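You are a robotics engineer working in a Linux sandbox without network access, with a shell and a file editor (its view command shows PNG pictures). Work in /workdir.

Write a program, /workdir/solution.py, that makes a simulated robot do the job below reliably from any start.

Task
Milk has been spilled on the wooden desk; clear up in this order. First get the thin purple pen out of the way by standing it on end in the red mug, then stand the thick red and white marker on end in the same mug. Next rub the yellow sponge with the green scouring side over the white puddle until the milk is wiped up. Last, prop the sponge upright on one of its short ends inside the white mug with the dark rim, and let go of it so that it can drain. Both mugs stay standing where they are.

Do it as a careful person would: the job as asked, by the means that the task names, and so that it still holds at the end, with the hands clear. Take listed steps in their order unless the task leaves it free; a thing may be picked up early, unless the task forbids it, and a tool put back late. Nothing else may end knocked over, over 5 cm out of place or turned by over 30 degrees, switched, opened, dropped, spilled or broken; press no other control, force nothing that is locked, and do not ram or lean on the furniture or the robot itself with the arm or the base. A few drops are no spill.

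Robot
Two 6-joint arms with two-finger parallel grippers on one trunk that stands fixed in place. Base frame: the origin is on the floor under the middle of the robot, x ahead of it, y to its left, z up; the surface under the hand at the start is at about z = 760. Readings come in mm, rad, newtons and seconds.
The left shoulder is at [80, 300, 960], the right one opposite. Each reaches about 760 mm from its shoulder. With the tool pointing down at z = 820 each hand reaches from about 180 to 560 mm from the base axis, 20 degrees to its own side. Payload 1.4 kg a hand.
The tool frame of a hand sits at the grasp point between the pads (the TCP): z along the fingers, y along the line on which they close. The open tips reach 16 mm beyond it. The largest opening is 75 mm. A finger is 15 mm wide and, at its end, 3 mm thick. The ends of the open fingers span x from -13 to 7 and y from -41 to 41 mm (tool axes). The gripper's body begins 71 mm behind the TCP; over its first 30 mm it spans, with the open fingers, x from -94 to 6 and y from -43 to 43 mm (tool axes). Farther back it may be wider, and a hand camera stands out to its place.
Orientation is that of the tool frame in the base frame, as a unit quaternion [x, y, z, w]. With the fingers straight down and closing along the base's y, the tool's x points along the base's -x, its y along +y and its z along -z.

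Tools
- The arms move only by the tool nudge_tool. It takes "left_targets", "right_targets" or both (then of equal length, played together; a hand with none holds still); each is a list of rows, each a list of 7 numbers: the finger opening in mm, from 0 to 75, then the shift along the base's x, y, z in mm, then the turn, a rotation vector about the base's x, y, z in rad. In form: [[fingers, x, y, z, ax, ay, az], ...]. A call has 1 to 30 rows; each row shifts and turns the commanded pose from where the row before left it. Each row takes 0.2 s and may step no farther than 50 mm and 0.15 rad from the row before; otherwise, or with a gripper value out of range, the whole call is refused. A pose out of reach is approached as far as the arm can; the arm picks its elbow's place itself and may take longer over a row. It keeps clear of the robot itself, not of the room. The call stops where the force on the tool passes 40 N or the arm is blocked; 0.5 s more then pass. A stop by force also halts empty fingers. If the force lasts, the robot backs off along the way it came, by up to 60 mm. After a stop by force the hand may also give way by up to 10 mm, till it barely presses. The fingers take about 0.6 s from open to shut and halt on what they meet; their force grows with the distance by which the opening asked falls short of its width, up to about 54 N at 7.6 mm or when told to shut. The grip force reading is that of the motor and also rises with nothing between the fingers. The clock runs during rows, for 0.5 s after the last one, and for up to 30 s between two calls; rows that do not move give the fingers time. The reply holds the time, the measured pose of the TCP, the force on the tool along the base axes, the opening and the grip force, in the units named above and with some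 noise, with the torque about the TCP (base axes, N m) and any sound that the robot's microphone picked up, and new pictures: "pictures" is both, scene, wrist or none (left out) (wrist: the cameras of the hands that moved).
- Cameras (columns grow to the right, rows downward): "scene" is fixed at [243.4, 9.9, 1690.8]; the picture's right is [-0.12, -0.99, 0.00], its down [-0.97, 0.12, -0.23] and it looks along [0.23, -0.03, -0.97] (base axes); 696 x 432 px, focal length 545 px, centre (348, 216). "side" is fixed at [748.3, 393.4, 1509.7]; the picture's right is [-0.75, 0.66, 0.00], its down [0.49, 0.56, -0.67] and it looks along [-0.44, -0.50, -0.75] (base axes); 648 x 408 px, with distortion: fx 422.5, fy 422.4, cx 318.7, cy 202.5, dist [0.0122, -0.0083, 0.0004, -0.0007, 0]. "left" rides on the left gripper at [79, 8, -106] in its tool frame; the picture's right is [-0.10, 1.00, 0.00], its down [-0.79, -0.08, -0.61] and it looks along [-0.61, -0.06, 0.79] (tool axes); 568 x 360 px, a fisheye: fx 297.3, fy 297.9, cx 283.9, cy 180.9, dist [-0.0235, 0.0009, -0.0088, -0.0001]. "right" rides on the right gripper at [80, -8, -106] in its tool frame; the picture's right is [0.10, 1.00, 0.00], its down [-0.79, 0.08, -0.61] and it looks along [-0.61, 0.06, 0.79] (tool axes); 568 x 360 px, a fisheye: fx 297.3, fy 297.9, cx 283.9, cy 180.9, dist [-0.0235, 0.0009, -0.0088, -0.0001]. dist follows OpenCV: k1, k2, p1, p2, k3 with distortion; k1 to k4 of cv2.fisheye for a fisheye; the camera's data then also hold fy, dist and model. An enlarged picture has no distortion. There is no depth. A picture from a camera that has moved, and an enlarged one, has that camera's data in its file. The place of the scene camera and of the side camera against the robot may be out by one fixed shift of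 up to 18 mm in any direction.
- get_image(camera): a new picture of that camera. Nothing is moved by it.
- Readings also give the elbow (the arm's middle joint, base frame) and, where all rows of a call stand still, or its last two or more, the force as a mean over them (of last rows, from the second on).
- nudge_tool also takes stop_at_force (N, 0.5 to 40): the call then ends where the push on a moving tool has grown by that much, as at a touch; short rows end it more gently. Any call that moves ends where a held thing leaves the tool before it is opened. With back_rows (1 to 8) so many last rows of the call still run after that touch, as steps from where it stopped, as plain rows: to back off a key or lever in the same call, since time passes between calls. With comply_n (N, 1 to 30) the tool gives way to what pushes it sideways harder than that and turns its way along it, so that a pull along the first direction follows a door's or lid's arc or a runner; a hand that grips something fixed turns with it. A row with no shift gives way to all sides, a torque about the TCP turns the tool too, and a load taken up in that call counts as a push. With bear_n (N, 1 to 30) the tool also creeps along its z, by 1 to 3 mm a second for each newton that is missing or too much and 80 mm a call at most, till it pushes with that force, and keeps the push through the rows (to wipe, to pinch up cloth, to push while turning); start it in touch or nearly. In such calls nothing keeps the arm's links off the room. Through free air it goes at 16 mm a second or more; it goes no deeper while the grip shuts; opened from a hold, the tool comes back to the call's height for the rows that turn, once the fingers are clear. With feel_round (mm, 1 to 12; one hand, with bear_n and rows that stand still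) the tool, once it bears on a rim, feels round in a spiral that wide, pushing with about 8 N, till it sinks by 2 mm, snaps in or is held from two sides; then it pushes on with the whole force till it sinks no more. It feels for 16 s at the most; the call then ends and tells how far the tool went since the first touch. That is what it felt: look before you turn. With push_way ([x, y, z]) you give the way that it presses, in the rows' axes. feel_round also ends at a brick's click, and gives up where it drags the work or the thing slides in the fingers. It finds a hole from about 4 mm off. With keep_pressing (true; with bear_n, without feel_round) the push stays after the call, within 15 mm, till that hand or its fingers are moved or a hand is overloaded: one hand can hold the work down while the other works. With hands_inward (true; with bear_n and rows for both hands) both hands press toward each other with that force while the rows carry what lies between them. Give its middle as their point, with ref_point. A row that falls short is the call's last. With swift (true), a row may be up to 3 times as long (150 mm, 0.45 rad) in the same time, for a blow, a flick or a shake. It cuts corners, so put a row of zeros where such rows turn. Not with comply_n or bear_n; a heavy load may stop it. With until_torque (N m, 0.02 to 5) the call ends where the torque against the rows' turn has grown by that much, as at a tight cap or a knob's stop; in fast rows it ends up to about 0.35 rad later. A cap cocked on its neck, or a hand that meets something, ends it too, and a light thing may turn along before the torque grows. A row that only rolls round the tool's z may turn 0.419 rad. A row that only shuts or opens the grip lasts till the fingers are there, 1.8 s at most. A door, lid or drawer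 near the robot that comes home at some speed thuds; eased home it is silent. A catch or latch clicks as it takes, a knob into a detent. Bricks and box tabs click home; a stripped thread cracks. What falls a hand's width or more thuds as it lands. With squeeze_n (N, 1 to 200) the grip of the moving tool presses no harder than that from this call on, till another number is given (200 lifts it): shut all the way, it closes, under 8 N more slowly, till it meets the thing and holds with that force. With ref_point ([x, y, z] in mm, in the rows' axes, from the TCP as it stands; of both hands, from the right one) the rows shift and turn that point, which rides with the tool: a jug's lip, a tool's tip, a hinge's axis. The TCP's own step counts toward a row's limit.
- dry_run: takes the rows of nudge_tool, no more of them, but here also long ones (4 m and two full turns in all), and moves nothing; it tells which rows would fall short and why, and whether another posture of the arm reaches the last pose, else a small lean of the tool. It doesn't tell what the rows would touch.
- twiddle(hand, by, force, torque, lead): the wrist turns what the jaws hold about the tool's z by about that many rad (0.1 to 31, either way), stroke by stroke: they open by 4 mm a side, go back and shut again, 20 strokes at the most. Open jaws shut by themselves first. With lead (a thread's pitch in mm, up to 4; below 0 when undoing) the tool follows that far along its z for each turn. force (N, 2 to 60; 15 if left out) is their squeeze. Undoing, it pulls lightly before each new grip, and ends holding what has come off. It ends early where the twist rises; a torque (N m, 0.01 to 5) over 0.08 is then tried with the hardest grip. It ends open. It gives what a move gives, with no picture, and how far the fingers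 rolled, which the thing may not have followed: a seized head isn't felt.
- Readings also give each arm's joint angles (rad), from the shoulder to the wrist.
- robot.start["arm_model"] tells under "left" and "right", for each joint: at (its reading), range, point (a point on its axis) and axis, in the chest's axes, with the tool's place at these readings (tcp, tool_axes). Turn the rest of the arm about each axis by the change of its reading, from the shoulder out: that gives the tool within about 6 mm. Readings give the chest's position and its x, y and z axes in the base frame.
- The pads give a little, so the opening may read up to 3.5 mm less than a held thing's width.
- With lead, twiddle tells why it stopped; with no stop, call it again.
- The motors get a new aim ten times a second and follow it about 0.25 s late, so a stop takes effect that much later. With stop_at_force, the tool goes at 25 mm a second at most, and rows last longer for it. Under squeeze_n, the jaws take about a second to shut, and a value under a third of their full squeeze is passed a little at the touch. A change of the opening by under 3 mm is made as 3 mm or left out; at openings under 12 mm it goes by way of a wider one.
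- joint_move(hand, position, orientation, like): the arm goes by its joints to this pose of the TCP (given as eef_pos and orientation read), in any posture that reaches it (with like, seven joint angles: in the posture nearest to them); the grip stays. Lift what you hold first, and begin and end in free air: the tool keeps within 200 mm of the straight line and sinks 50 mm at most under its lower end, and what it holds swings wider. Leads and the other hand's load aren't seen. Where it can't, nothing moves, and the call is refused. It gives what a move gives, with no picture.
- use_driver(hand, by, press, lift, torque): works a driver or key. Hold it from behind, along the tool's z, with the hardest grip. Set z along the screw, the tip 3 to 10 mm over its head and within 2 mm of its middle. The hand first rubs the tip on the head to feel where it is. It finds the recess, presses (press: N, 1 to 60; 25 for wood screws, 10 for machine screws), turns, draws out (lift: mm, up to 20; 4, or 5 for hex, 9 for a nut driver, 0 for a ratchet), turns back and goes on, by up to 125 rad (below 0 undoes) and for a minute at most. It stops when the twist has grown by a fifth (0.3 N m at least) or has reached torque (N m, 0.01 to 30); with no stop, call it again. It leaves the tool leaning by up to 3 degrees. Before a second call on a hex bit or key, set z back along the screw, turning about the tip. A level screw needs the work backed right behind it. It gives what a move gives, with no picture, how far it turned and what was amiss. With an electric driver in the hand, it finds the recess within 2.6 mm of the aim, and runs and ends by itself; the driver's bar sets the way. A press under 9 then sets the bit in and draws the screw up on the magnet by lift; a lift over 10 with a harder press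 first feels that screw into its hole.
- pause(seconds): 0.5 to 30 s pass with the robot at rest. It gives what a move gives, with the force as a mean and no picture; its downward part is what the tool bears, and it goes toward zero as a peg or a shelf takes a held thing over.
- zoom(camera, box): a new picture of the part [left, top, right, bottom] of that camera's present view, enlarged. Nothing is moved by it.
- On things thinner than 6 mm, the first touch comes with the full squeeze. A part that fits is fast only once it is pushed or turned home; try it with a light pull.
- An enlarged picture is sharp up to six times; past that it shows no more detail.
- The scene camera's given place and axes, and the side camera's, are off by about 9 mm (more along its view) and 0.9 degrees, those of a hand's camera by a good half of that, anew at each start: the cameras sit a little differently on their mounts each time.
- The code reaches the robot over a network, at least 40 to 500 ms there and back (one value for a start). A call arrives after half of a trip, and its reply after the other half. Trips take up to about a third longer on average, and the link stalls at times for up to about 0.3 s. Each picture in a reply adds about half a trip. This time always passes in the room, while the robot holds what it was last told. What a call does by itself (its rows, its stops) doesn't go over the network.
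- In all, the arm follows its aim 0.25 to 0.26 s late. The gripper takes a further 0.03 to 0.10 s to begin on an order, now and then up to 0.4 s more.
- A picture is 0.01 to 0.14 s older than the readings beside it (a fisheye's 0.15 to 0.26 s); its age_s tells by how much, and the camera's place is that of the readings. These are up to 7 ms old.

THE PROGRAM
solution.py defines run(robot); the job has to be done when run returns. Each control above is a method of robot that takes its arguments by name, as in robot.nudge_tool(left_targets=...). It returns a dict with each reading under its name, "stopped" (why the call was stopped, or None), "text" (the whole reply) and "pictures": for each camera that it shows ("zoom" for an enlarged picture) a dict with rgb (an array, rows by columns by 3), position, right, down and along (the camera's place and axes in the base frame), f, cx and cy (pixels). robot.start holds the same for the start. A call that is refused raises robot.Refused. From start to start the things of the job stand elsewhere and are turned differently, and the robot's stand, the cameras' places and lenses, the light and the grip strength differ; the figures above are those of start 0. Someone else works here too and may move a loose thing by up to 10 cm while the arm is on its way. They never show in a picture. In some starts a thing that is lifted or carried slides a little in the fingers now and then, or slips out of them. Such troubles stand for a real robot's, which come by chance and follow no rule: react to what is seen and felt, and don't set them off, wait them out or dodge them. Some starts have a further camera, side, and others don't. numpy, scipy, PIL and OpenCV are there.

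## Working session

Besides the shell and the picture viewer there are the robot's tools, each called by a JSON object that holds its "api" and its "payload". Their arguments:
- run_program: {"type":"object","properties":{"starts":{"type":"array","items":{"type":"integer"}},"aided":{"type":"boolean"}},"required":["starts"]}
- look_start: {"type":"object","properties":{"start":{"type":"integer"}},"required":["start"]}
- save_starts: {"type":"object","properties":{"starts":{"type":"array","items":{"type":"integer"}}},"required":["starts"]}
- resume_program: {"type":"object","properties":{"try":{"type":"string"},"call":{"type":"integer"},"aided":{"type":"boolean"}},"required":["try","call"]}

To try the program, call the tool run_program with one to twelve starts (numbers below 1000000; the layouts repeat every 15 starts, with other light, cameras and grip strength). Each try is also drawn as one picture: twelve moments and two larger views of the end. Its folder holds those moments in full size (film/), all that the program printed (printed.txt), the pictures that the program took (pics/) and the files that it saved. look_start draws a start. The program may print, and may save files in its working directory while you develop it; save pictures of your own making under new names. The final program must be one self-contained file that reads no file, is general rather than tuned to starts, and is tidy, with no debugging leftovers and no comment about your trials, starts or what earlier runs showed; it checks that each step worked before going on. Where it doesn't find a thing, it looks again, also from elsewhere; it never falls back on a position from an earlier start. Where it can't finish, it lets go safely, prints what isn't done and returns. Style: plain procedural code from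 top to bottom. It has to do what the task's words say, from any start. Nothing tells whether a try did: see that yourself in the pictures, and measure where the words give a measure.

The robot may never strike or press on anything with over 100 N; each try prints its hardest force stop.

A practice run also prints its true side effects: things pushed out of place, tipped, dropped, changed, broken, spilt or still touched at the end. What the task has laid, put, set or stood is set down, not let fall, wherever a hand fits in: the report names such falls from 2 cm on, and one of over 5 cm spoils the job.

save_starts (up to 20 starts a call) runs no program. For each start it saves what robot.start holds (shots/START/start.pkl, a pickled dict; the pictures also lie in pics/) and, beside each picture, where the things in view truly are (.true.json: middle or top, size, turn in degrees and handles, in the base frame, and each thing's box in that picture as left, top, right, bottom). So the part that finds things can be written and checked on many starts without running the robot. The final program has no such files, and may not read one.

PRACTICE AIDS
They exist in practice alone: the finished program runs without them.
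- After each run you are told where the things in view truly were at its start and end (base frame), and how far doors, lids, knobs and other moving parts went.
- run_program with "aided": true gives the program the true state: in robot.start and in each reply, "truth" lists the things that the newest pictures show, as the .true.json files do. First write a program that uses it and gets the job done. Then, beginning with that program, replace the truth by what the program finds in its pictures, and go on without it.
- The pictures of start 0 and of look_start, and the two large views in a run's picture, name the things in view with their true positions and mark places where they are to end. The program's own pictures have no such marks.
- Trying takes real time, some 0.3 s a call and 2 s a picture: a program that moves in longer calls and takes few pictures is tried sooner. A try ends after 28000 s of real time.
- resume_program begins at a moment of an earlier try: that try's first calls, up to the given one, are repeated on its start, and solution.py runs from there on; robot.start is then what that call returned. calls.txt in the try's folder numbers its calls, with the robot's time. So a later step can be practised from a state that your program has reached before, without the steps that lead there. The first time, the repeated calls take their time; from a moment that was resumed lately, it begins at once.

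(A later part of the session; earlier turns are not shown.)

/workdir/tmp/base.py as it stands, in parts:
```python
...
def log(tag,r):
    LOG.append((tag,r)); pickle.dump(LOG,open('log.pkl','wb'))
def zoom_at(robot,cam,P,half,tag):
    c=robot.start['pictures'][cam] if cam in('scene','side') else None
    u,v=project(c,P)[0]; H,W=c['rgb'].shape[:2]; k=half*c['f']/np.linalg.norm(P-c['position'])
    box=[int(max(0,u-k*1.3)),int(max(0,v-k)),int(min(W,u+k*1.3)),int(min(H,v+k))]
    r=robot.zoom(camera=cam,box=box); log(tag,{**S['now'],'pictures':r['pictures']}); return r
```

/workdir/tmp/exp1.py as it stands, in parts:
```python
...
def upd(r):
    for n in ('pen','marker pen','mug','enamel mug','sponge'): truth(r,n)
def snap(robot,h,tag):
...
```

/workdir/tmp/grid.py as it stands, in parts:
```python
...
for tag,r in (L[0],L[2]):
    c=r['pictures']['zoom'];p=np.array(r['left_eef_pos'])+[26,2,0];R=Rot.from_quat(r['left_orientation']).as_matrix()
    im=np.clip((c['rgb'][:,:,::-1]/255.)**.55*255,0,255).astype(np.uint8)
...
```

View /workdir/tmp/m1.png

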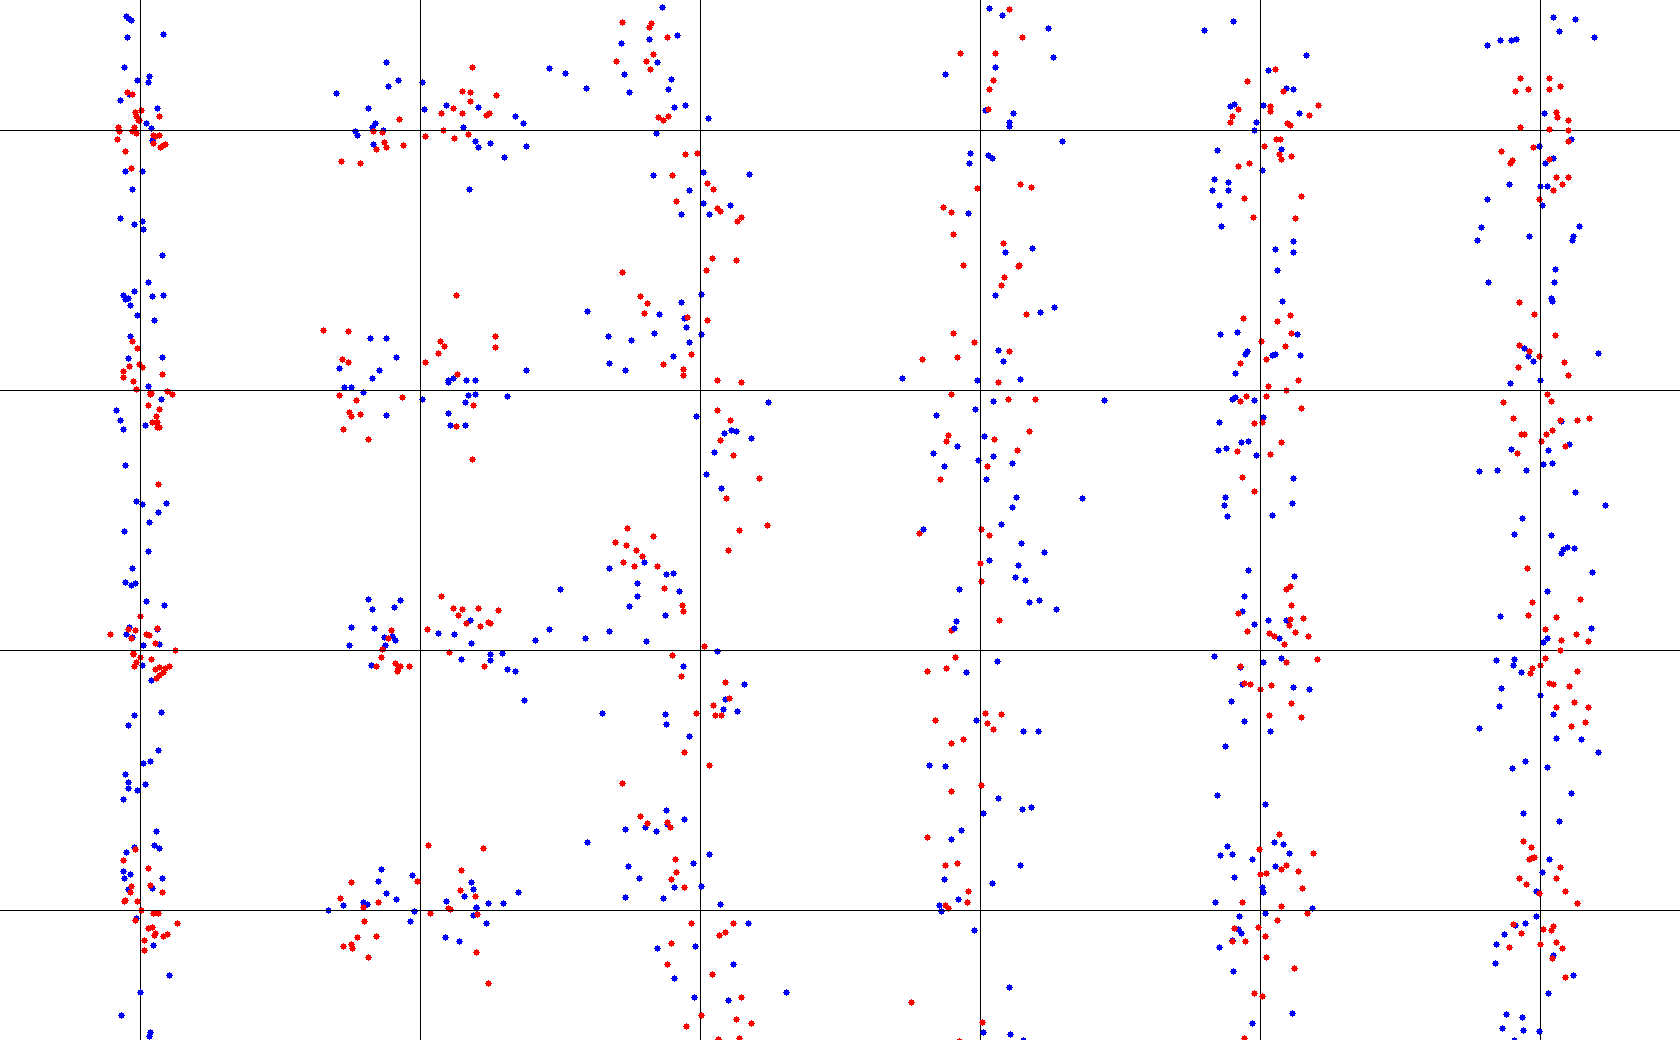

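View /workdir/tmp/m.png

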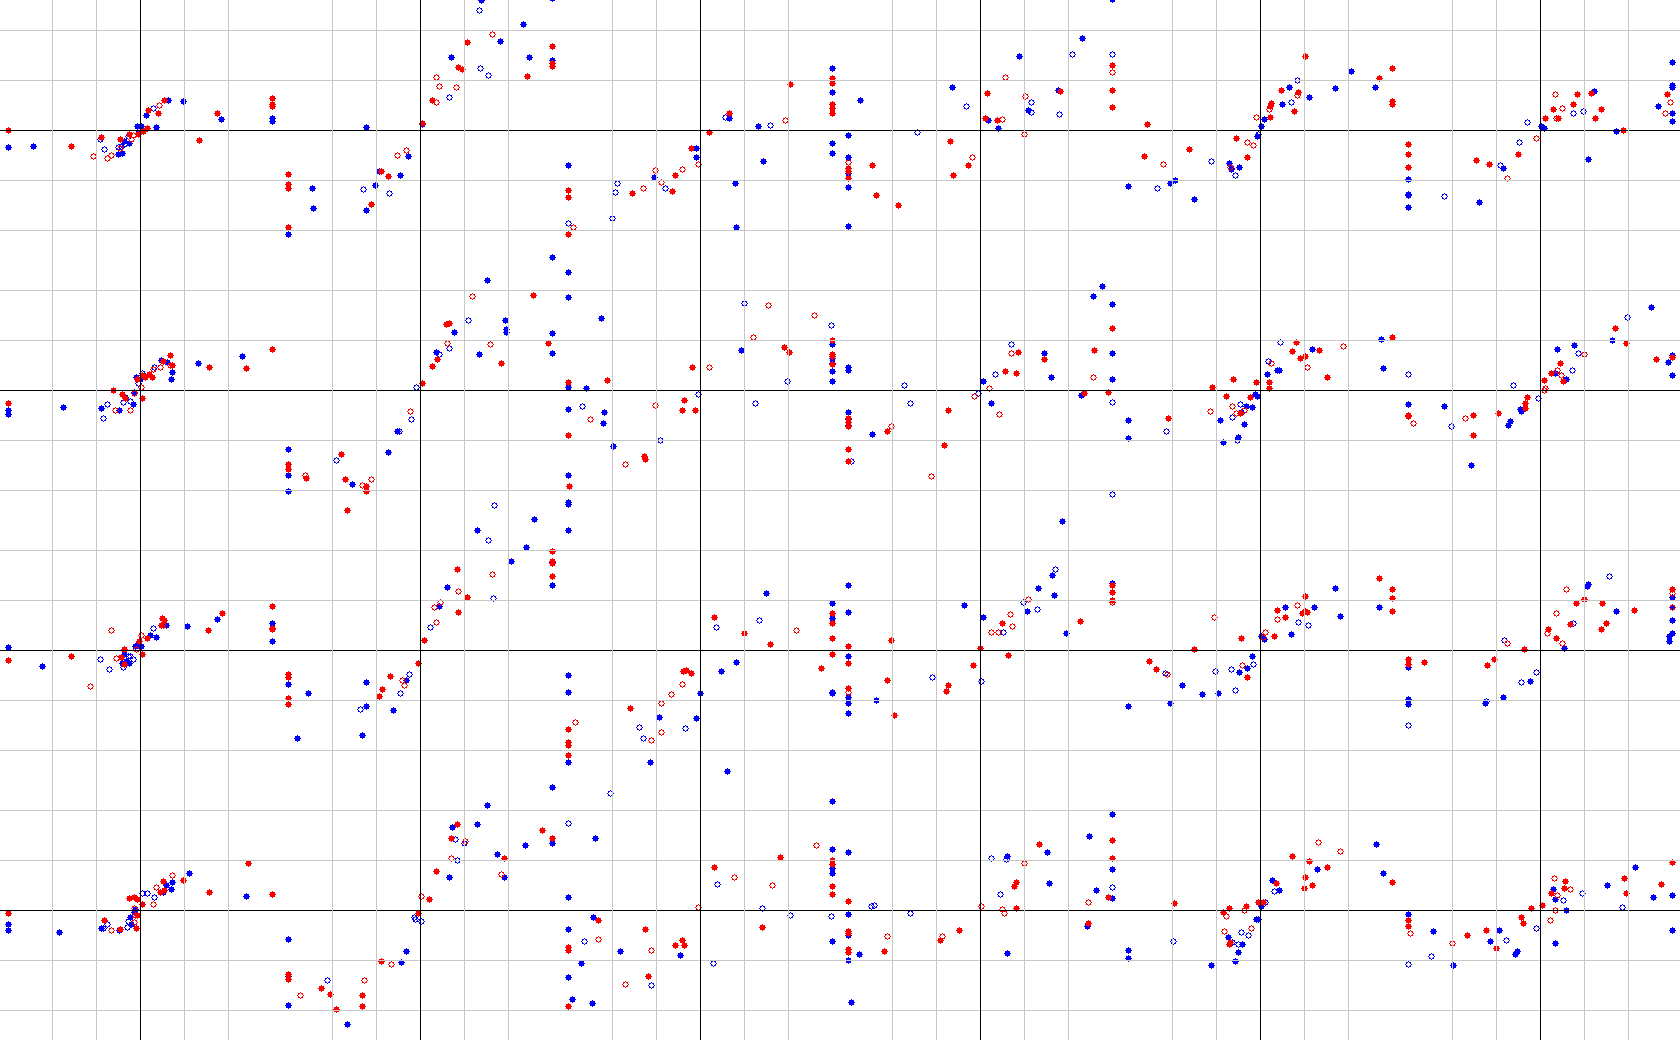

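```bash
mkdir -p /workdir/src; cd /workdir/src; cat > a_head.py <<'E'
"""Stand the pen and the marker in the red mug, wipe up the milk, stand the sponge in the white mug.

Lengths are in mm, angles in rad. A pose is a pair (position, rotation matrix) in the base frame.
"""
import cv2
import numpy as np
from scipy.spatial.transform import Rotation

X, Y, Z = np.eye(3)
DESK = 760.0
SIDE = {"left": 1, "right": -1}


E
cat > b_geom.py <<'E'
# ---------------------------------------------------------------- geometry and arm kinematics

JOINT_RANGE = np.array([[-2.583, 3.019], [-1.536, 2.059], [0.035, 3.054],
                        [-1.536, 1.536], [0.035, 3.107], [-2.059, 2.059]])
UPPER_ARM = 264.0
FOREARM = np.array([245.0, 0, 60])
WRIST_LINK = 74.0
WRIST_TO_TCP = np.array([44.0, 0, 166.3])
FINGERS_DOWN = np.diag([-1.0, 1, -1])


def rot(vector):
    return cv2.Rodrigues(np.asarray(vector, float))[0]


def rotvec(matrix):
    return Rotation.from_matrix(matrix).as_rotvec()


def unit(vector):
    return vector / np.linalg.norm(vector, axis=-1, keepdims=True)


def heading(angle):
    return np.array([np.cos(angle), np.sin(angle), 0])


def bearing(vector):
    return np.arctan2(vector[1], vector[0])


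def compose(a, b):
    return a[0] + a[1] @ b[0], a[1] @ b[1]


def invert(pose):
    return -pose[1].T @ pose[0], pose[1].T


def moved(pose, shift):
    return pose[0] + shift, pose[1]


def placed(pose, points):
    return np.asarray(points) @ pose[1].T + pose[0]


def attitude(azimuth, lean):
    """Tool axes with -x heading to the azimuth and the fingers leaning that way from straight down."""
    return rot(azimuth * Z) @ rot(-lean * Y) @ FINGERS_DOWN


def arm_chain(hand, q):
    """The places of shoulder, elbow and both wrist joints, and the tool's pose."""
    side = SIDE[hand]
    axes = rot(-side * q[0] * Z)
    shoulder = np.array([60.0, 300 * side, 960]) + 20 * axes[:, 0]
    axes = axes @ rot(q[1] * Y)
    elbow = shoulder + UPPER_ARM * axes[:, 2]
    axes = axes @ rot((q[2] - np.pi / 2) * Y)
    cuff = elbow + axes @ FOREARM
    axes = axes @ rot((q[3] - np.pi / 2) * Y)
    wrist = cuff - WRIST_LINK * axes[:, 2]
    axes = axes @ rot(side * (q[4] - np.pi / 2) * X) @ rot(side * q[5] * Z) @ FINGERS_DOWN
    return [shoulder, elbow, cuff, wrist], (wrist + axes @ WRIST_TO_TCP, axes)


def joints_for(hand, pose):
    """The joint angles that give a tool pose, or None where it is too far away."""
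    side = SIDE[hand]
    wrist = pose[0] - pose[1] @ WRIST_TO_TCP - [60, 300 * side, 960]
    yaw = bearing(wrist)
    axes = rot(-yaw * Z) @ pose[1]
    pitch = np.arctan2(-axes[2, 2], axes[0, 2])
    out = np.hypot(wrist[0], wrist[1]) - 20 - WRIST_LINK * np.cos(pitch)
    up = wrist[2] + WRIST_LINK * np.sin(pitch)
    forearm = np.linalg.norm(FOREARM)
    cosine = (out ** 2 + up ** 2 - UPPER_ARM ** 2 - forearm ** 2) / (2 * UPPER_ARM * forearm)
    if abs(cosine) > 1:
        return None
    bend = np.arccos(cosine)
    shoulder = np.arctan2(out, up) - np.arctan2(forearm * np.sin(bend), UPPER_ARM + forearm * cosine)
    elbow = bend + np.arctan2(FOREARM[2], FOREARM[0])
    rest = rot((np.pi / 2 - pitch) * Y) @ axes @ FINGERS_DOWN
    return np.array([-side * yaw, shoulder, elbow, pitch - shoulder - elbow + np.pi / 2,
                     side * np.arctan2(-rest[1, 2], rest[2, 2]) + np.pi / 2,
                     side * np.arctan2(-rest[0, 1], rest[0, 0])])


def slack(hand, pose):
    """How far the joints stay from their limits, and the elbow from being straight, in this pose."""
    q = joints_for(hand, pose)
    if q is None:
        return -1.0
    return min((q - JOINT_RANGE[:, 0]).min(), (JOINT_RANGE[:, 1] - q).min(), 0.7 * (q[2] - 0.45))


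E
cat > c_shapes.py <<'E'
# ---------------------------------------------------------------- shapes

def circle(radius, z, count=48):
    angles = np.linspace(0, 2 * np.pi, count, endpoint=False)
    return np.c_[radius * np.cos(angles), radius * np.sin(angles), np.full(count, float(z))]


def barrel(*sections):
    """Corners of a round body along x, from its sections (x, radius)."""
    return np.vstack([circle(radius, x, 20)[:, [2, 0, 1]] for x, radius in sections])


def slab(length, width, corner, low, high):
    """Corners of a block with rounded upright edges."""
    arc = circle(corner, 0, 16)
    rim = np.vstack([arc + [sx * (length / 2 - corner), sy * (width / 2 - corner), 0]
                     for sx in (-1, 1) for sy in (-1, 1)])
    rim = rim[cv2.convexHull(rim[:, :2].astype(np.float32), returnPoints=False).ravel()]
    return np.vstack([rim + low * Z, rim + high * Z])


# Each thing is a list of convex parts with their tints, and the height of its origin over the desk.
PARTS = {
    "pen": [("purple", barrel((-65, 4.4), (40, 4.4))),
            ("pale", barrel((40, 4.2), (65, 4.2)))],
    "marker": [("red", barrel((-67.5, 7.5), (-63, 9), (-20, 9))),
               ("pale", barrel((-19, 8.7), (59.5, 8.7))),
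               ("red", barrel((59.5, 8.2), (67.5, 8.2)))],
    "sponge": [("green", slab(94, 64, 8, 9, 15.5)),
               ("foam", slab(94, 64, 8, -15.5, 15.5))],
    "red mug": [("pale", circle(37.5, 0)),
                ("red", np.vstack([circle(39, 0), circle(39, -92)]))],
    "white mug": [("light", circle(40, 0)),
                  ("pale", np.vstack([circle(43, -1), circle(40, -76)]))],
}
HEIGHT = {"pen": 4.4, "marker": 9.0, "sponge": 15.5, "red mug": 95.0, "white mug": 80.0}
LENGTH = {"pen": 130.0, "marker": 135.0, "sponge": 94.0}
WIDTH = {"pen": 8.8, "marker": 17.5, "sponge": 64.0}
MUG_FLOOR = 7.0
FINGERTIP = np.array([6.0, 0, 16])

# Sections of a finger across the tool's z: z, the x of its back edge, its thickness.
FINGER = [(16, -6, 3), (0, -20, 5.5), (-22, -37, 13), (-45, -72, 30), (-71, -94, 32)]


def finger_pieces(opening):
    """The convex pieces of both fingers in the tool's frame, the two tips first."""
    return [np.array([[x, side * (opening / 2 + y), z] for z, back, thick in pair
                      for x in (6, back) for y in (0, thick)], float)
            for pair in zip(FINGER, FINGER[1:]) for side in (-1, 1)]


E
cat > d_vision.py <<'E'
# ---------------------------------------------------------------- pictures

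def project(picture, points):
    offset = np.asarray(points, float) - picture["position"]
    x, y, z = (offset @ picture[axis] for axis in ("right", "down", "along"))
    if picture.get("model") == "fisheye":
        across = np.hypot(x, y) + 1e-9
        angle = np.minimum(np.arctan2(across, z), 1.3)
        scale = angle * np.polyval([*picture["dist"][::-1], 1], angle ** 2) / across
    else:
        scale = 1 / np.maximum(z, 1)
    return np.stack([picture["cx"] + picture["f"] * x * scale,
                     picture["cy"] + picture.get("fy", picture["f"]) * y * scale], -1)


def sample(layer, pixels, outside=0.0):
    """The values of a picture's layer at a list or a grid of pixels."""
    grid = pixels.reshape(-1, pixels.shape[-2], 2).astype(np.float32)
    values = cv2.remap(layer, grid, None, cv2.INTER_LINEAR, borderValue=outside)
    return values.reshape(pixels.shape[:-1])


def ramp(value, low, high):
    return np.clip((value - low) / (high - low), 0, 1)


def tints(rgb):
    """How well each pixel matches each colour of the job, from 0 to 1, whatever its brightness."""
    smooth = cv2.GaussianBlur(rgb.astype(np.float32), (0, 0), 0.8)
    r, g, b = cv2.split(smooth)
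    top = smooth.max(2) + 12
    pale = ramp((smooth.max(2) - smooth.min(2)) / top, 0.38, 0.14)
    return {"purple": ramp((np.minimum(r, b) - g) / top, 0.0, 0.3),
            "red": ramp((r - g - 1.3 * np.abs(g - b)) / top, 0.1, 0.45),
            "green": ramp((g - np.maximum(r, b)) / top, -0.05, 0.25),
            "foam": ramp((2 * g - r - b) / top, 0.05, 0.35),
            "pale": pale,
            "light": pale * ramp(top / np.median(top), 0.35, 0.9)}


def silhouette(picture, corners):
    """Those corners of a convex body that the camera sees on its outline, in order."""
    offset = corners - picture["position"]
    ahead = unit(offset.mean(0))
    across = unit(np.cross(picture["down"], ahead))
    flat = np.c_[offset @ across, offset @ np.cross(ahead, across)] / np.maximum(offset @ ahead, 1)[:, None]
    return corners[cv2.convexHull((1000 * flat).astype(np.float32), returnPoints=False).ravel()]


def outline(picture, corners, spacing=4.0):
    """Evenly spread points of a convex body's outline, with their outward normals in the picture."""
    loop = silhouette(picture, corners)
    loop = np.vstack([loop, loop[:1]])
    run = np.r_[0, np.cumsum(np.linalg.norm(np.diff(project(picture, loop), axis=0), axis=1))]
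    count = int(np.clip(run[-1] / spacing, 12, 160))
    stops = (np.arange(count) + 0.5) * run[-1] / count
    points, before, after = (np.stack([np.interp(stops + step, run, loop[:, k]) for k in range(3)], 1)
                             for step in (0, -0.5, 0.5))
    tangent = unit(project(picture, after) - project(picture, before) + 1e-9)
    return points, tangent[:, ::-1] * [1, -1]


def shadow(picture, bodies, pad=0):
    """A layer that is 1 where these convex bodies lie in the picture."""
    layer = np.zeros(picture["rgb"].shape[:2], np.uint8)
    for corners in bodies:
        pixels = project(picture, outline(picture, corners, 2.0)[0])
        cv2.fillPoly(layer, [np.round(8 * pixels).astype(np.int32)], 1, shift=3)
    return cv2.dilate(layer, np.ones((2 * pad + 1,) * 2, np.uint8)).astype(np.float32)


def prepare(picture, hiding=()):
    """The picture with its tints and the layer of pixels that are hidden or unlit."""
    unlit = cv2.dilate((cv2.blur(picture["rgb"].max(2), (5, 5)) < 4).astype(np.uint8), np.ones((9, 9), np.uint8))
    return {**picture, **tints(picture["rgb"]), "hidden": np.maximum(shadow(picture, hiding, 3), unlit)}


def camera_shift(pictures, tool, opening):
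    """How far a hand camera sits from its given place (tool axes), judged by the two fingertips.

    The pictures share one opening; the camera's data and the tool's pose are those of the last.
    """
    picture = pictures[-1]
    brightest = np.max([p["rgb"][..., 0] for p in pictures], axis=0).astype(np.float32)
    brightness = np.log(cv2.GaussianBlur(brightest, (0, 0), 0.7) + 10)
    steps = np.arange(-24, 24.1, 0.5)
    shifts = np.stack(np.meshgrid(steps, steps), -1).reshape(-1, 1, 2)
    slopes, misses = [], []
    for piece in finger_pieces(opening)[:2]:
        points, normals = outline(picture, placed(tool, piece), 1.5)
        free = placed(invert(tool), points)[:, 2] > 0.5
        pixels, normals = project(picture, points[free]) + shifts, normals[free]
        contrast = sample(brightness, pixels + 1.5 * normals) - sample(brightness, pixels - 1.5 * normals)
        misses.append(shifts[np.clip(contrast, -0.5, 0.5).sum(1).argmax(), 0])
        tip = placed(tool, piece[:4].mean(0))
        slopes.append((project(picture, tip - tool[1].T) - project(picture, tip)).T)
    return np.linalg.lstsq(np.vstack([*slopes, 0.1 * np.eye(3)]), np.r_[np.ravel(misses), 0, 0, 0], rcond=None)[0]


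def edges(picture, name, pose, reach):
    """Looks across a thing's outline for the edges of its parts' tints.

    Gives the outline's points, their normals, the pixels to the best edge and that edge's strength.
    """
    parts = [(tint, placed(pose, corners)) for tint, corners in PARTS[name]]
    parts.sort(key=lambda part: np.linalg.norm(part[1].mean(0) - picture["position"]))
    steps = np.arange(-reach - 2, reach + 2.1, 0.5)
    found, nearer = [], []
    for tint, corners in parts:
        points, normals = outline(picture, corners)
        pixels = project(picture, points)
        line = pixels[:, None] + steps[:, None] * normals[:, None]
        values = cv2.blur(sample(picture[tint], line), (4, 1))
        blocked = sample(picture["hidden"], line, 1.0) > 0.5
        drop = (values[:, 2:-5] - values[:, 7:]) * ~(blocked[:, 2:-5] | blocked[:, 7:])
        offsets = steps[4:-3]
        best = (drop * (1 - 0.4 * (offsets / reach) ** 2)).argmax(1)
        seen = ~blocked[:, len(steps) // 2]
        if name in ("pen", "marker"):
            for polygon in nearer:
                seen &= np.array([cv2.pointPolygonTest(polygon, pixel.tolist(), True) < 1 for pixel in pixels])
            nearer.append(pixels.astype(np.float32))
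        found.append(np.c_[points, normals, offsets[best], drop[np.arange(len(best)), best]][seen])
    table = np.vstack(found)
    return table[:, :3], table[:, 3:5], table[:, 5], table[:, 6]


def refine(picture, name, start, expected, spread, axes=np.eye(3)):
    """Fits a thing's pose to the edges in a picture and tells the share of its outline that matches.

    spread tells how far the pose may be from the expected one, along and about the given axes.
    """
    position, turn = start
    prior = np.kron(np.eye(2), axes.T) / np.asarray(spread, float)[:, None]
    pixels_per_mm = picture["f"] / np.linalg.norm(position - picture["position"])
    for reach in (8, 8, 6, 4, 3, 2, 1.5, 1.5):
        reach = max(3, round(reach * pixels_per_mm))
        points, normals, offsets, strength = edges(picture, name, (position, turn), reach)
        if len(points) < 12:
            return start, 0.0
        pixels = project(picture, points)
        slope = np.stack([((project(picture, points + axis) - pixels) * normals).sum(1) for axis in (X, Y, Z)], 1)
        slope = np.c_[slope, np.cross(points - position, slope)]
        deviation = np.r_[position - expected[0], rotvec(turn @ expected[1].T)]
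        step = np.zeros(6)
        for tolerance in (1.0, 0.5, 0.25):
            weight = ramp(strength, 0.08, 0.4) / (1 + ((offsets - slope @ step) / (tolerance * reach)) ** 2) / 3
            step = np.linalg.solve(slope.T @ (weight[:, None] * slope) + prior.T @ prior,
                                   slope.T @ (weight * offsets) - prior.T @ prior @ deviation)
        position, turn = position + step[:3], rot(step[3:]) @ turn
    matched = ramp(strength, 0.08, 0.25) * (np.abs(offsets - slope @ step) < max(1.6, 1.2 * pixels_per_mm))
    return (position, turn), matched.sum() / (len(matched) + 6)


def plan_view(centre, span, z, cell):
    """A level grid of points, its columns along x and its rows along y."""
    xs, ys = (centre[k] + np.arange(-span[k], span[k] + cell / 2, cell) for k in (0, 1))
    return np.stack(np.broadcast_arrays(xs[None], ys[:, None], z), -1)


def candidates(picture, name, centre, span, count=3):
    """The poses on the desk near the centre at which the picture looks most like this thing."""
    cell, half, z = 2.0, 50, centre[2]
    grid = plan_view(centre, span, z, cell)
    pixels = project(picture, grid)
    visible = 1 - sample(picture["hidden"], pixels, 1.0)
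    layers = {tint: sample(picture[tint], pixels) * visible for tint, _ in PARTS[name]}
    yaws = np.radians(np.arange(0, {"sponge": 180, "pen": 360, "marker": 360}.get(name, 1), 7.5))
    scores = np.zeros((len(yaws), *visible.shape), np.float32)
    for score, yaw in zip(scores, yaws):
        for tint, layer in layers.items():
            inside = np.zeros((2 * half + 1,) * 2, np.uint8)
            for corners in (corners for shade, corners in PARTS[name] if shade == tint):
                rays = placed((centre, rot(yaw * Z)), corners) - picture["position"]
                flat = picture["position"] + rays * ((z - picture["position"][2]) / np.minimum(rays[:, 2:], -1)) - centre
                hull = cv2.convexHull(np.round(8 * (flat[:, :2] / cell + half)).astype(np.int32))
                cv2.fillConvexPoly(inside, hull, 1, shift=3)
            around = cv2.dilate(inside, np.ones((9, 9), np.uint8)) - inside
            kernel = inside / max(inside.sum(), 1) - around / max(around.sum(), 1)
            weight = 0.5 if tint == "pale" and name == "pen" else 1.0
            score += weight * cv2.filter2D(layer, -1, kernel, borderType=cv2.BORDER_CONSTANT)
    best, poses = scores.max(0), []
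    for _ in range(count):
        row, column = np.unravel_index(best.argmax(), best.shape)
        poses.append((grid[row, column], rot(yaws[scores[:, row, column].argmax()] * Z)))
        cv2.circle(best, (int(column), int(row)), 18, -9, -1)
    return poses


def locate(picture, name, near, span, height_doubt, last=None):
    """The best fitting pose of a thing that rests on the desk around a place, and how well it fits."""
    spread = [60, 60, height_doubt, 0.005 * height_doubt, 0.005 * height_doubt, 0.5]
    fits = []
    for pose in candidates(picture, name, near, span) + ([last] if last else []):
        level = (np.r_[pose[0][:2], near[2]], rot(bearing(pose[1][:, 0]) * Z))
        fits.append(refine(picture, name, pose, level, spread))
    return max(fits, key=lambda fit: fit[1])


E
cat > ../tmp/lib.py <<'E'
import glob,pickle,json,sys,os
_src=''.join(open(f).read() for f in sorted(glob.glob('/workdir/src/[a-y]_*.py')))
exec(compile(_src,'solution','exec'))
np.set_printoptions(precision=1,suppress=True,linewidth=170)
def tool_of(r,h): return np.array(r[h+'_eef_pos'],float),Rotation.from_quat(r[h+'_orientation']).as_matrix()
def draw(pic,items,k=1,gamma=.75):
    im=cv2.resize(pic['rgb'][:,:,::-1],None,fx=k,fy=k,interpolation=cv2.INTER_CUBIC); im=(255*(im/255.)**gamma).astype(np.uint8)
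    for name,pose in items:
        for tint,c in (PARTS[name] if isinstance(name,str) else name):
            uv=project(pic,outline(pic,placed(pose,c),5)[0])
            for q in uv: cv2.circle(im,tuple(np.round(((q+.5)*k-.5)*8).astype(int).tolist()),6,(0,255,255) if tint in('pale','light') else (255,255,0),-1,cv2.LINE_AA,3)
    return im
def sheet(ims,cols,out='/workdir/tmp/m.png',H=None):
    H=H or max(i.shape[0] for i in ims)
    ims=[i if i.shape[0]==H else cv2.resize(i,None,fx=H/i.shape[0],fy=H/i.shape[0],interpolation=cv2.INTER_AREA)[:H] for i in ims]
    W=max(i.shape[1] for i in ims); ims=[np.pad(i,((0,H-i.shape[0]),(0,W-i.shape[1]),(0,0))) for i in ims]
    while len(ims)%cols: ims.append(np.zeros_like(ims[0]))
    cv2.imwrite(out,np.vstack([np.hstack(ims[i:i+cols]) for i in range(0,len(ims),cols)]))
def label(im,t):
    im=im.copy(); cv2.putText(im,t,(4,im.shape[0]-6),0,.55,(0,0,0),3); cv2.putText(im,t,(4,im.shape[0]-6),0,.55,(0,255,0),1); return im
NAMES={'pen':'pen','marker':'marker pen','sponge':'sponge','red mug':'mug','white mug':'enamel mug'}
def truths(s):
    seen={}
    for c in ('scene','left','right','side'):
        try: t=json.load(open(f'/workdir/shots/{s}/pics/000_{c}.true.json'))
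        except Exception: continue
        for th in t['things']: seen.setdefault(th['name'],th)
    return {n:true_pose(n,seen[m]) for n,m in NAMES.items() if m in seen}
def true_pose(n,th):
    c=np.array(th['centre'],float)
    if n=='sponge':
        k=np.array(th['corners'],float); a,b=k[0]-k[1]+k[3]-k[2],k[1]-k[2]+k[0]-k[3]
        yaw=bearing(a if np.linalg.norm(a)>np.linalg.norm(b) else b)
    else: yaw=np.radians(th['yaw'])
    if 'mug' in n:
        if 'handles' in th: yaw=bearing(np.array(th['handles'][0])-c)
        c=c-(th['size'][0]-th['size'][1])/2*heading(yaw)
    c[2]=DESK+HEIGHT[n]
    return c,rot(yaw*Z)
E
cd ..; cat > tmp/q.py <<'E'
from lib import *
ims=[]
for s in range(20):
  d=pickle.load(open(f'shots/{s}/start.pkl','rb'))
  row=[]
  for h in SIDE:
    p=d['pictures'][h]; T=tool_of(d,h); o=d[h+'_opening']
    sh=camera_shift([p],T,o); print(s,h,sh,end='  ')
    p={**p,'position':p['position']+T[1]@sh}
    im=draw(p,[([('x',c) for c in finger_pieces(o)[:2]],T)],3)
    for c in finger_pieces(o)[:2]:
        u,v=np.round(project(p,placed(T,c[0]))*3).astype(int); row.append(im[v-40:v+110,u-70:u+70])
  print(); ims.append(np.hstack(row))
sheet(ims,3)
d=pickle.load(open(f'shots/1/start.pkl','rb')); ims=[]
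for h in SIDE:
    p=d['pictures'][h]; T=tool_of(d,h); o=d[h+'_opening'];p={**p,'position':p['position']+T[1]@camera_shift([p],T,o)}
    ims.append(draw(p,[([('x',c) for c in finger_pieces(o)],T)],1.5))
sheet(ims,2,'tmp/m1.png')
E
time python3 tmp/q.py
```

```text
0 left [ 0.2 -0.7 -1.6]  0 right [-3.1 -3.4 10.4]  
1 left [2.4 4.9 1.8]  1 right [  7.3  -3.8 -11.9]  
2 left [-10.5   1.5   8.6]  2 right [2.2 4.4 0.3]  
3 left [-6.8  6.8  3.5]  3 right [-3.8 -5.2  2.8]  
4 left [ 2.3 -1.9  0.2]  4 right [-0.   3.4  8.8]  
5 left [-4.4 -3.5  0.7]  5 right [ 1.3  1.6 -0.1]  
6 left [ 1.4 -2.  -0.5]  6 right [-2.   2.5 12.3]  
7 left [ 3.7 -1.2  3.7]  7 right [-2.1 -1.8 -1.9]  
8 left [0.4 5.8 3.9]  8 right [-5.2  3.7  6.2]  
9 left [-5.9 -1.6  6.5]  9 right [10.2 -0.8 -9.4]  
10 left [13.9  5.9 -6.2]  10 right [-0.6  5.3 -5. ]  
11 left [-0.1  1.6 -2.3]  11 right [-1.9 -1.7 -2.2]  
12 left [0.4 3.  4.2]  12 right [-3.4  0.9  0.1]  
13 left [ 5.1 -5.3  9.9]  13 right [ 2.8  2.4 -1.8]  
14 left [ 6.8  0.4 -2.4]  14 right [-3.1  5.5  0.2]  
15 left [ 6.4 -5.3 -9.1]  15 right [ 0.8 -1.2  4.1]  
16 left [-3.3  3.  -0. ]  16 right [-9.4  1.1  5.3]  
17 left [ 3.5 -1.1  0.5]  17 right [ 3.6 -5.5  1.2]  
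18 left [ 6.6 -0.1  5.6]  18 right [ 1.1 -3.2  3. ]  
19 left [ 0.1 -0.9 10. ]  19 right [ 6.2  2.9 -3.3]  
real	0m2.889s
user	0m2.632s
sys	0m0.635s
```

View /workdir/tmp/m.png

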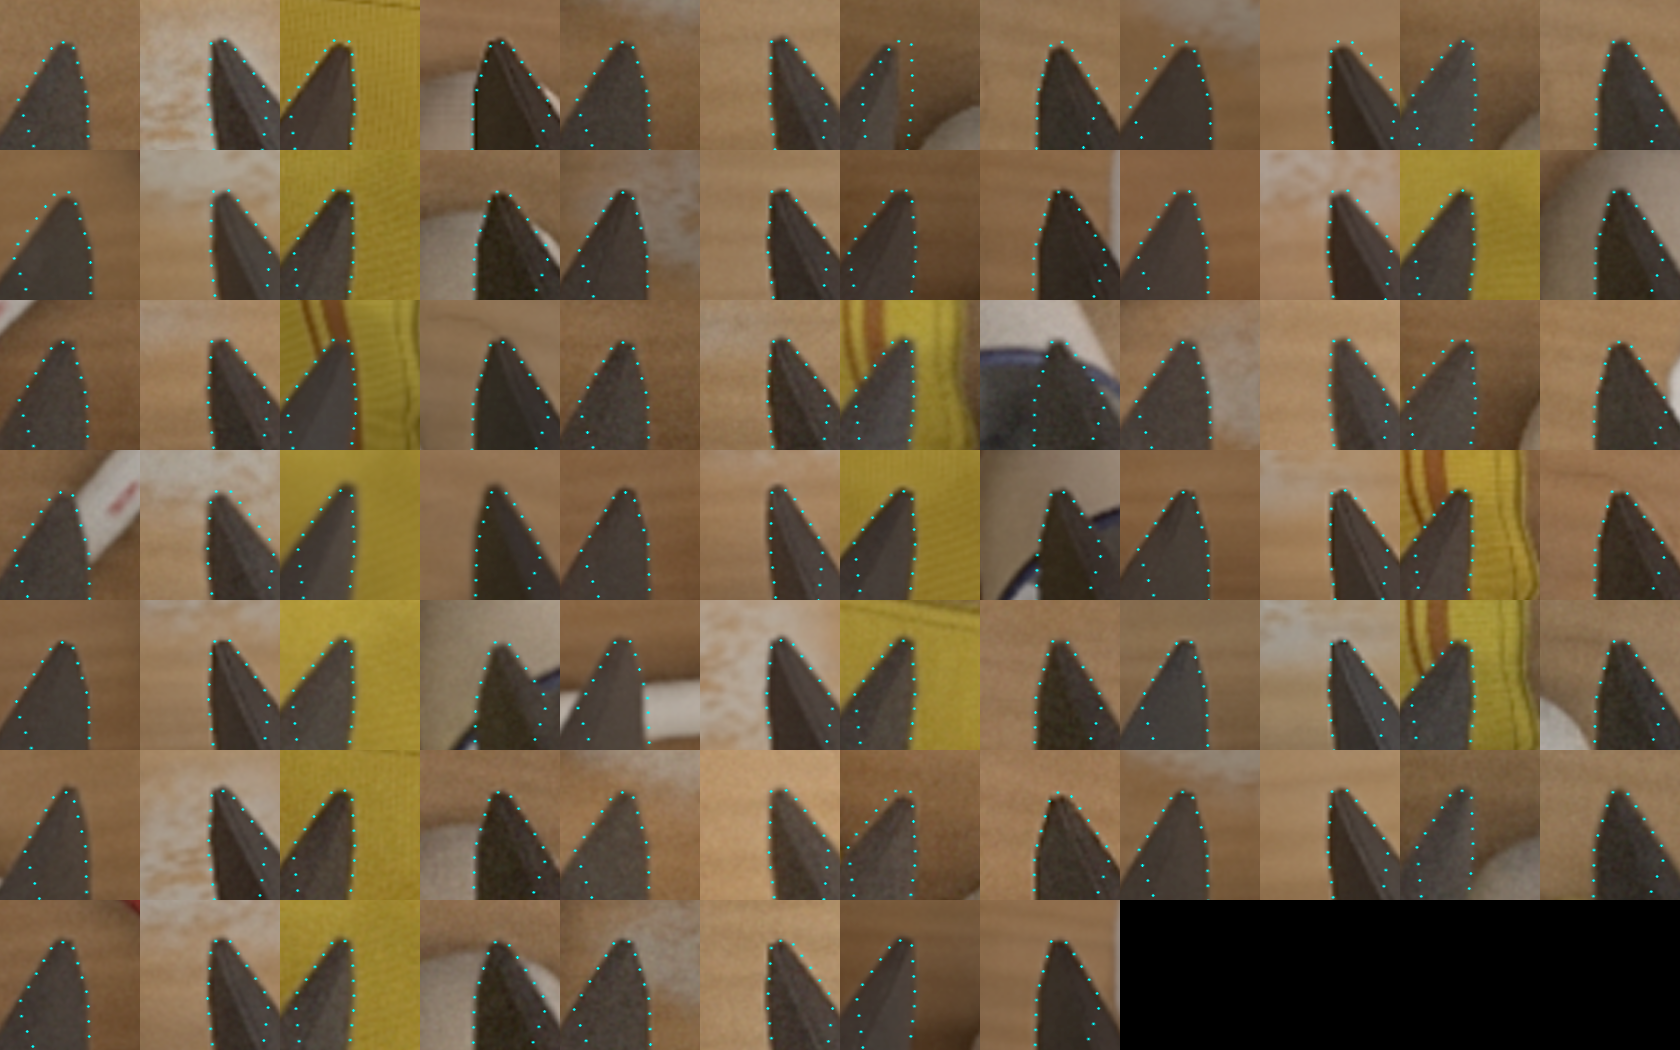

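View /workdir/tmp/m1.png

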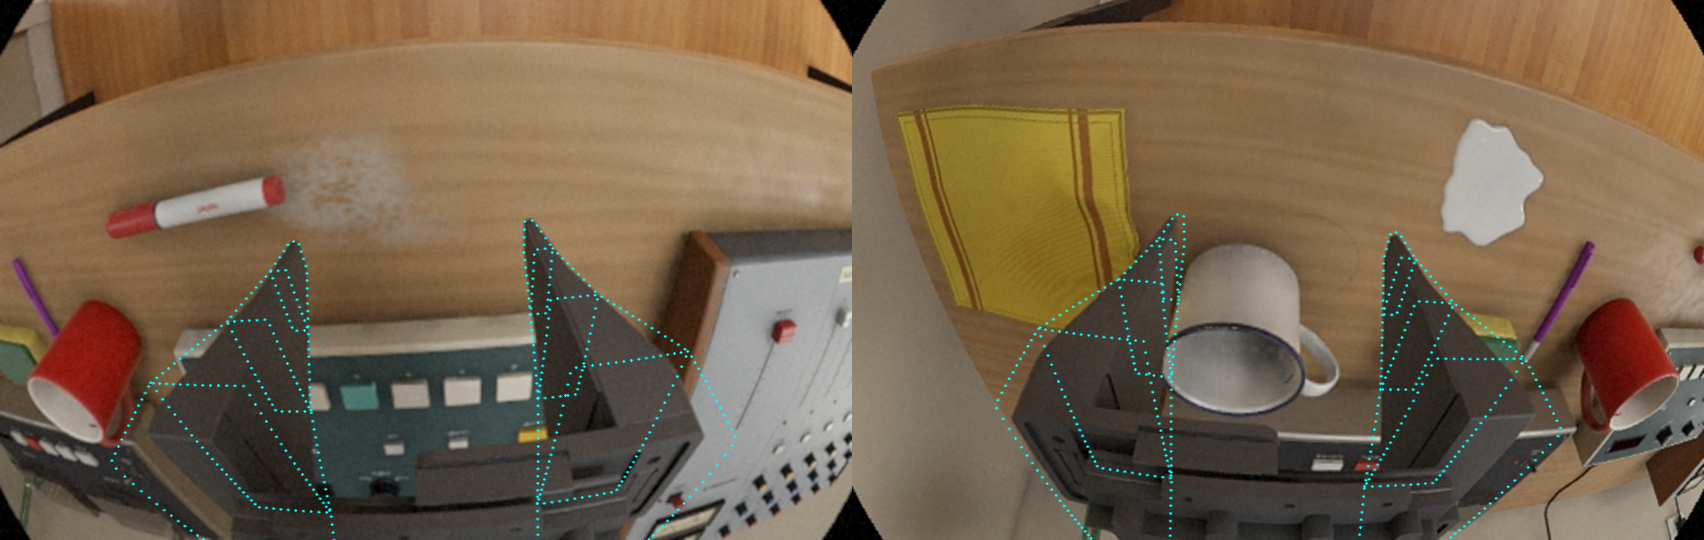

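```bash
cd /workdir; python3 - <<'E'
import re
s=open('src/d_vision.py').read()
a=s.index('def camera_shift'); b=s.index('def edges')
s=s[:a]+'''def camera_shift(pictures, tool, opening):
    """How far a hand camera sits from its given place (tool axes), judged by the two fingertips.

    The pictures share one opening; the camera's data and the tool's pose are those of the last.
    """
    layers = []
    for picture in pictures:
        r, _, b = cv2.split(cv2.GaussianBlur(picture["rgb"].astype(np.float32), (0, 0), 0.7) + 10)
        layers.append(np.log(r) + 1.5 * np.abs(r - b) / np.maximum(r, b))
    unlike_finger = np.max(layers, axis=0)
    shift = np.zeros(3)
    for reach in (24, 6, 3):
        picture = {**pictures[-1], "position": pictures[-1]["position"] + tool[1] @ shift}
        steps = np.linspace(-reach, reach, 49)
        trials = np.stack(np.meshgrid(steps, steps), -1).reshape(-1, 1, 2)
        slopes, misses = [], []
        for piece in finger_pieces(opening)[:2]:
            points, normals = outline(picture, placed(tool, piece), 1.5)
            free = placed(invert(tool), points)[:, 2] > 0.5
            pixels, normals = project(picture, points[free]) + trials, normals[free]
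            contrast = sample(unlike_finger, pixels + 1.5 * normals) - sample(unlike_finger, pixels - 1.5 * normals)
            misses.append(trials[np.tanh(contrast / 0.8).sum(1).argmax(), 0])
            tip = placed(tool, piece[:4].mean(0))
            slopes.append((project(picture, tip - tool[1].T) - project(picture, tip)).T)
        shift += np.linalg.lstsq(np.vstack([*slopes, 0.15 * np.eye(3)]), np.r_[np.ravel(misses), -0.15 * shift], rcond=None)[0]
    return shift


'''+s[b:]
open('src/d_vision.py','w').write(s)
s=open('src/c_shapes.py').read()
s=s.replace("(-22, -37, 13), (-45, -72, 30), (-71, -94, 32)]","(-22, -37, 13), (-45, -72, 26), (-71, -94, 28)]")
open('src/c_shapes.py','w').write(s)
E
time python3 tmp/q.py
```

```text
0 left [ 0.2 -1.  -0.5]  0 right [-2.5 -3.4 10.6]  
1 left [2.4 4.6 2.8]  1 right [ 5.3 -2.4 -5.7]  
2 left [-8.9  1.3  8.9]  2 right [2.2 4.1 0.8]  
3 left [-5.9  6.4  4.5]  3 right [-3.5 -5.2  3.8]  
4 left [ 2.4 -2.   0.9]  4 right [-0.3  2.9 10.2]  
5 left [-3.8 -3.5  1.5]  5 right [1.4 1.6 0.6]  
6 left [ 1.3 -2.1  0.4]  6 right [-2.1  2.4 13.3]  
7 left [ 3.7 -1.4  4.6]  7 right [ 3.  -2.   3.9]  
8 left [0.5 5.3 4.8]  8 right [-4.3  3.3  6.4]  
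9 left [-4.9 -1.5  6.9]  9 right [ 10.5  -0.8 -10. ]  
10 left [13.9  6.  -6.2]  10 right [-0.7  5.3 -4.2]  
11 left [ 0.3  1.4 -2. ]  11 right [-2.2 -1.7 -0.4]  
12 left [0.5 2.7 5.1]  12 right [-3.2  0.8  1.1]  
13 left [ 4.5 -5.  11. ]  13 right [ 2.6  2.3 -0.3]  
14 left [ 6.7  0.1 -1.5]  14 right [-3.3  5.4  2. ]  
15 left [ 6.1 -5.9 -8.9]  15 right [ 0.7 -1.1  5.8]  
16 left [-3.1  2.8  1. ]  16 right [-8.3  0.7  5.8]  
17 left [ 3.7 -1.3  1.1]  17 right [ 3.3 -5.5  2.1]  
18 left [ 6.1 -0.1  6.7]  18 right [ 1.1 -3.   4. ]  
19 left [ 0.7 -0.7  9.9]  19 right [ 5.9  2.6 -2.5]  
real	0m2.423s
user	0m2.485s
sys	0m0.391s
```

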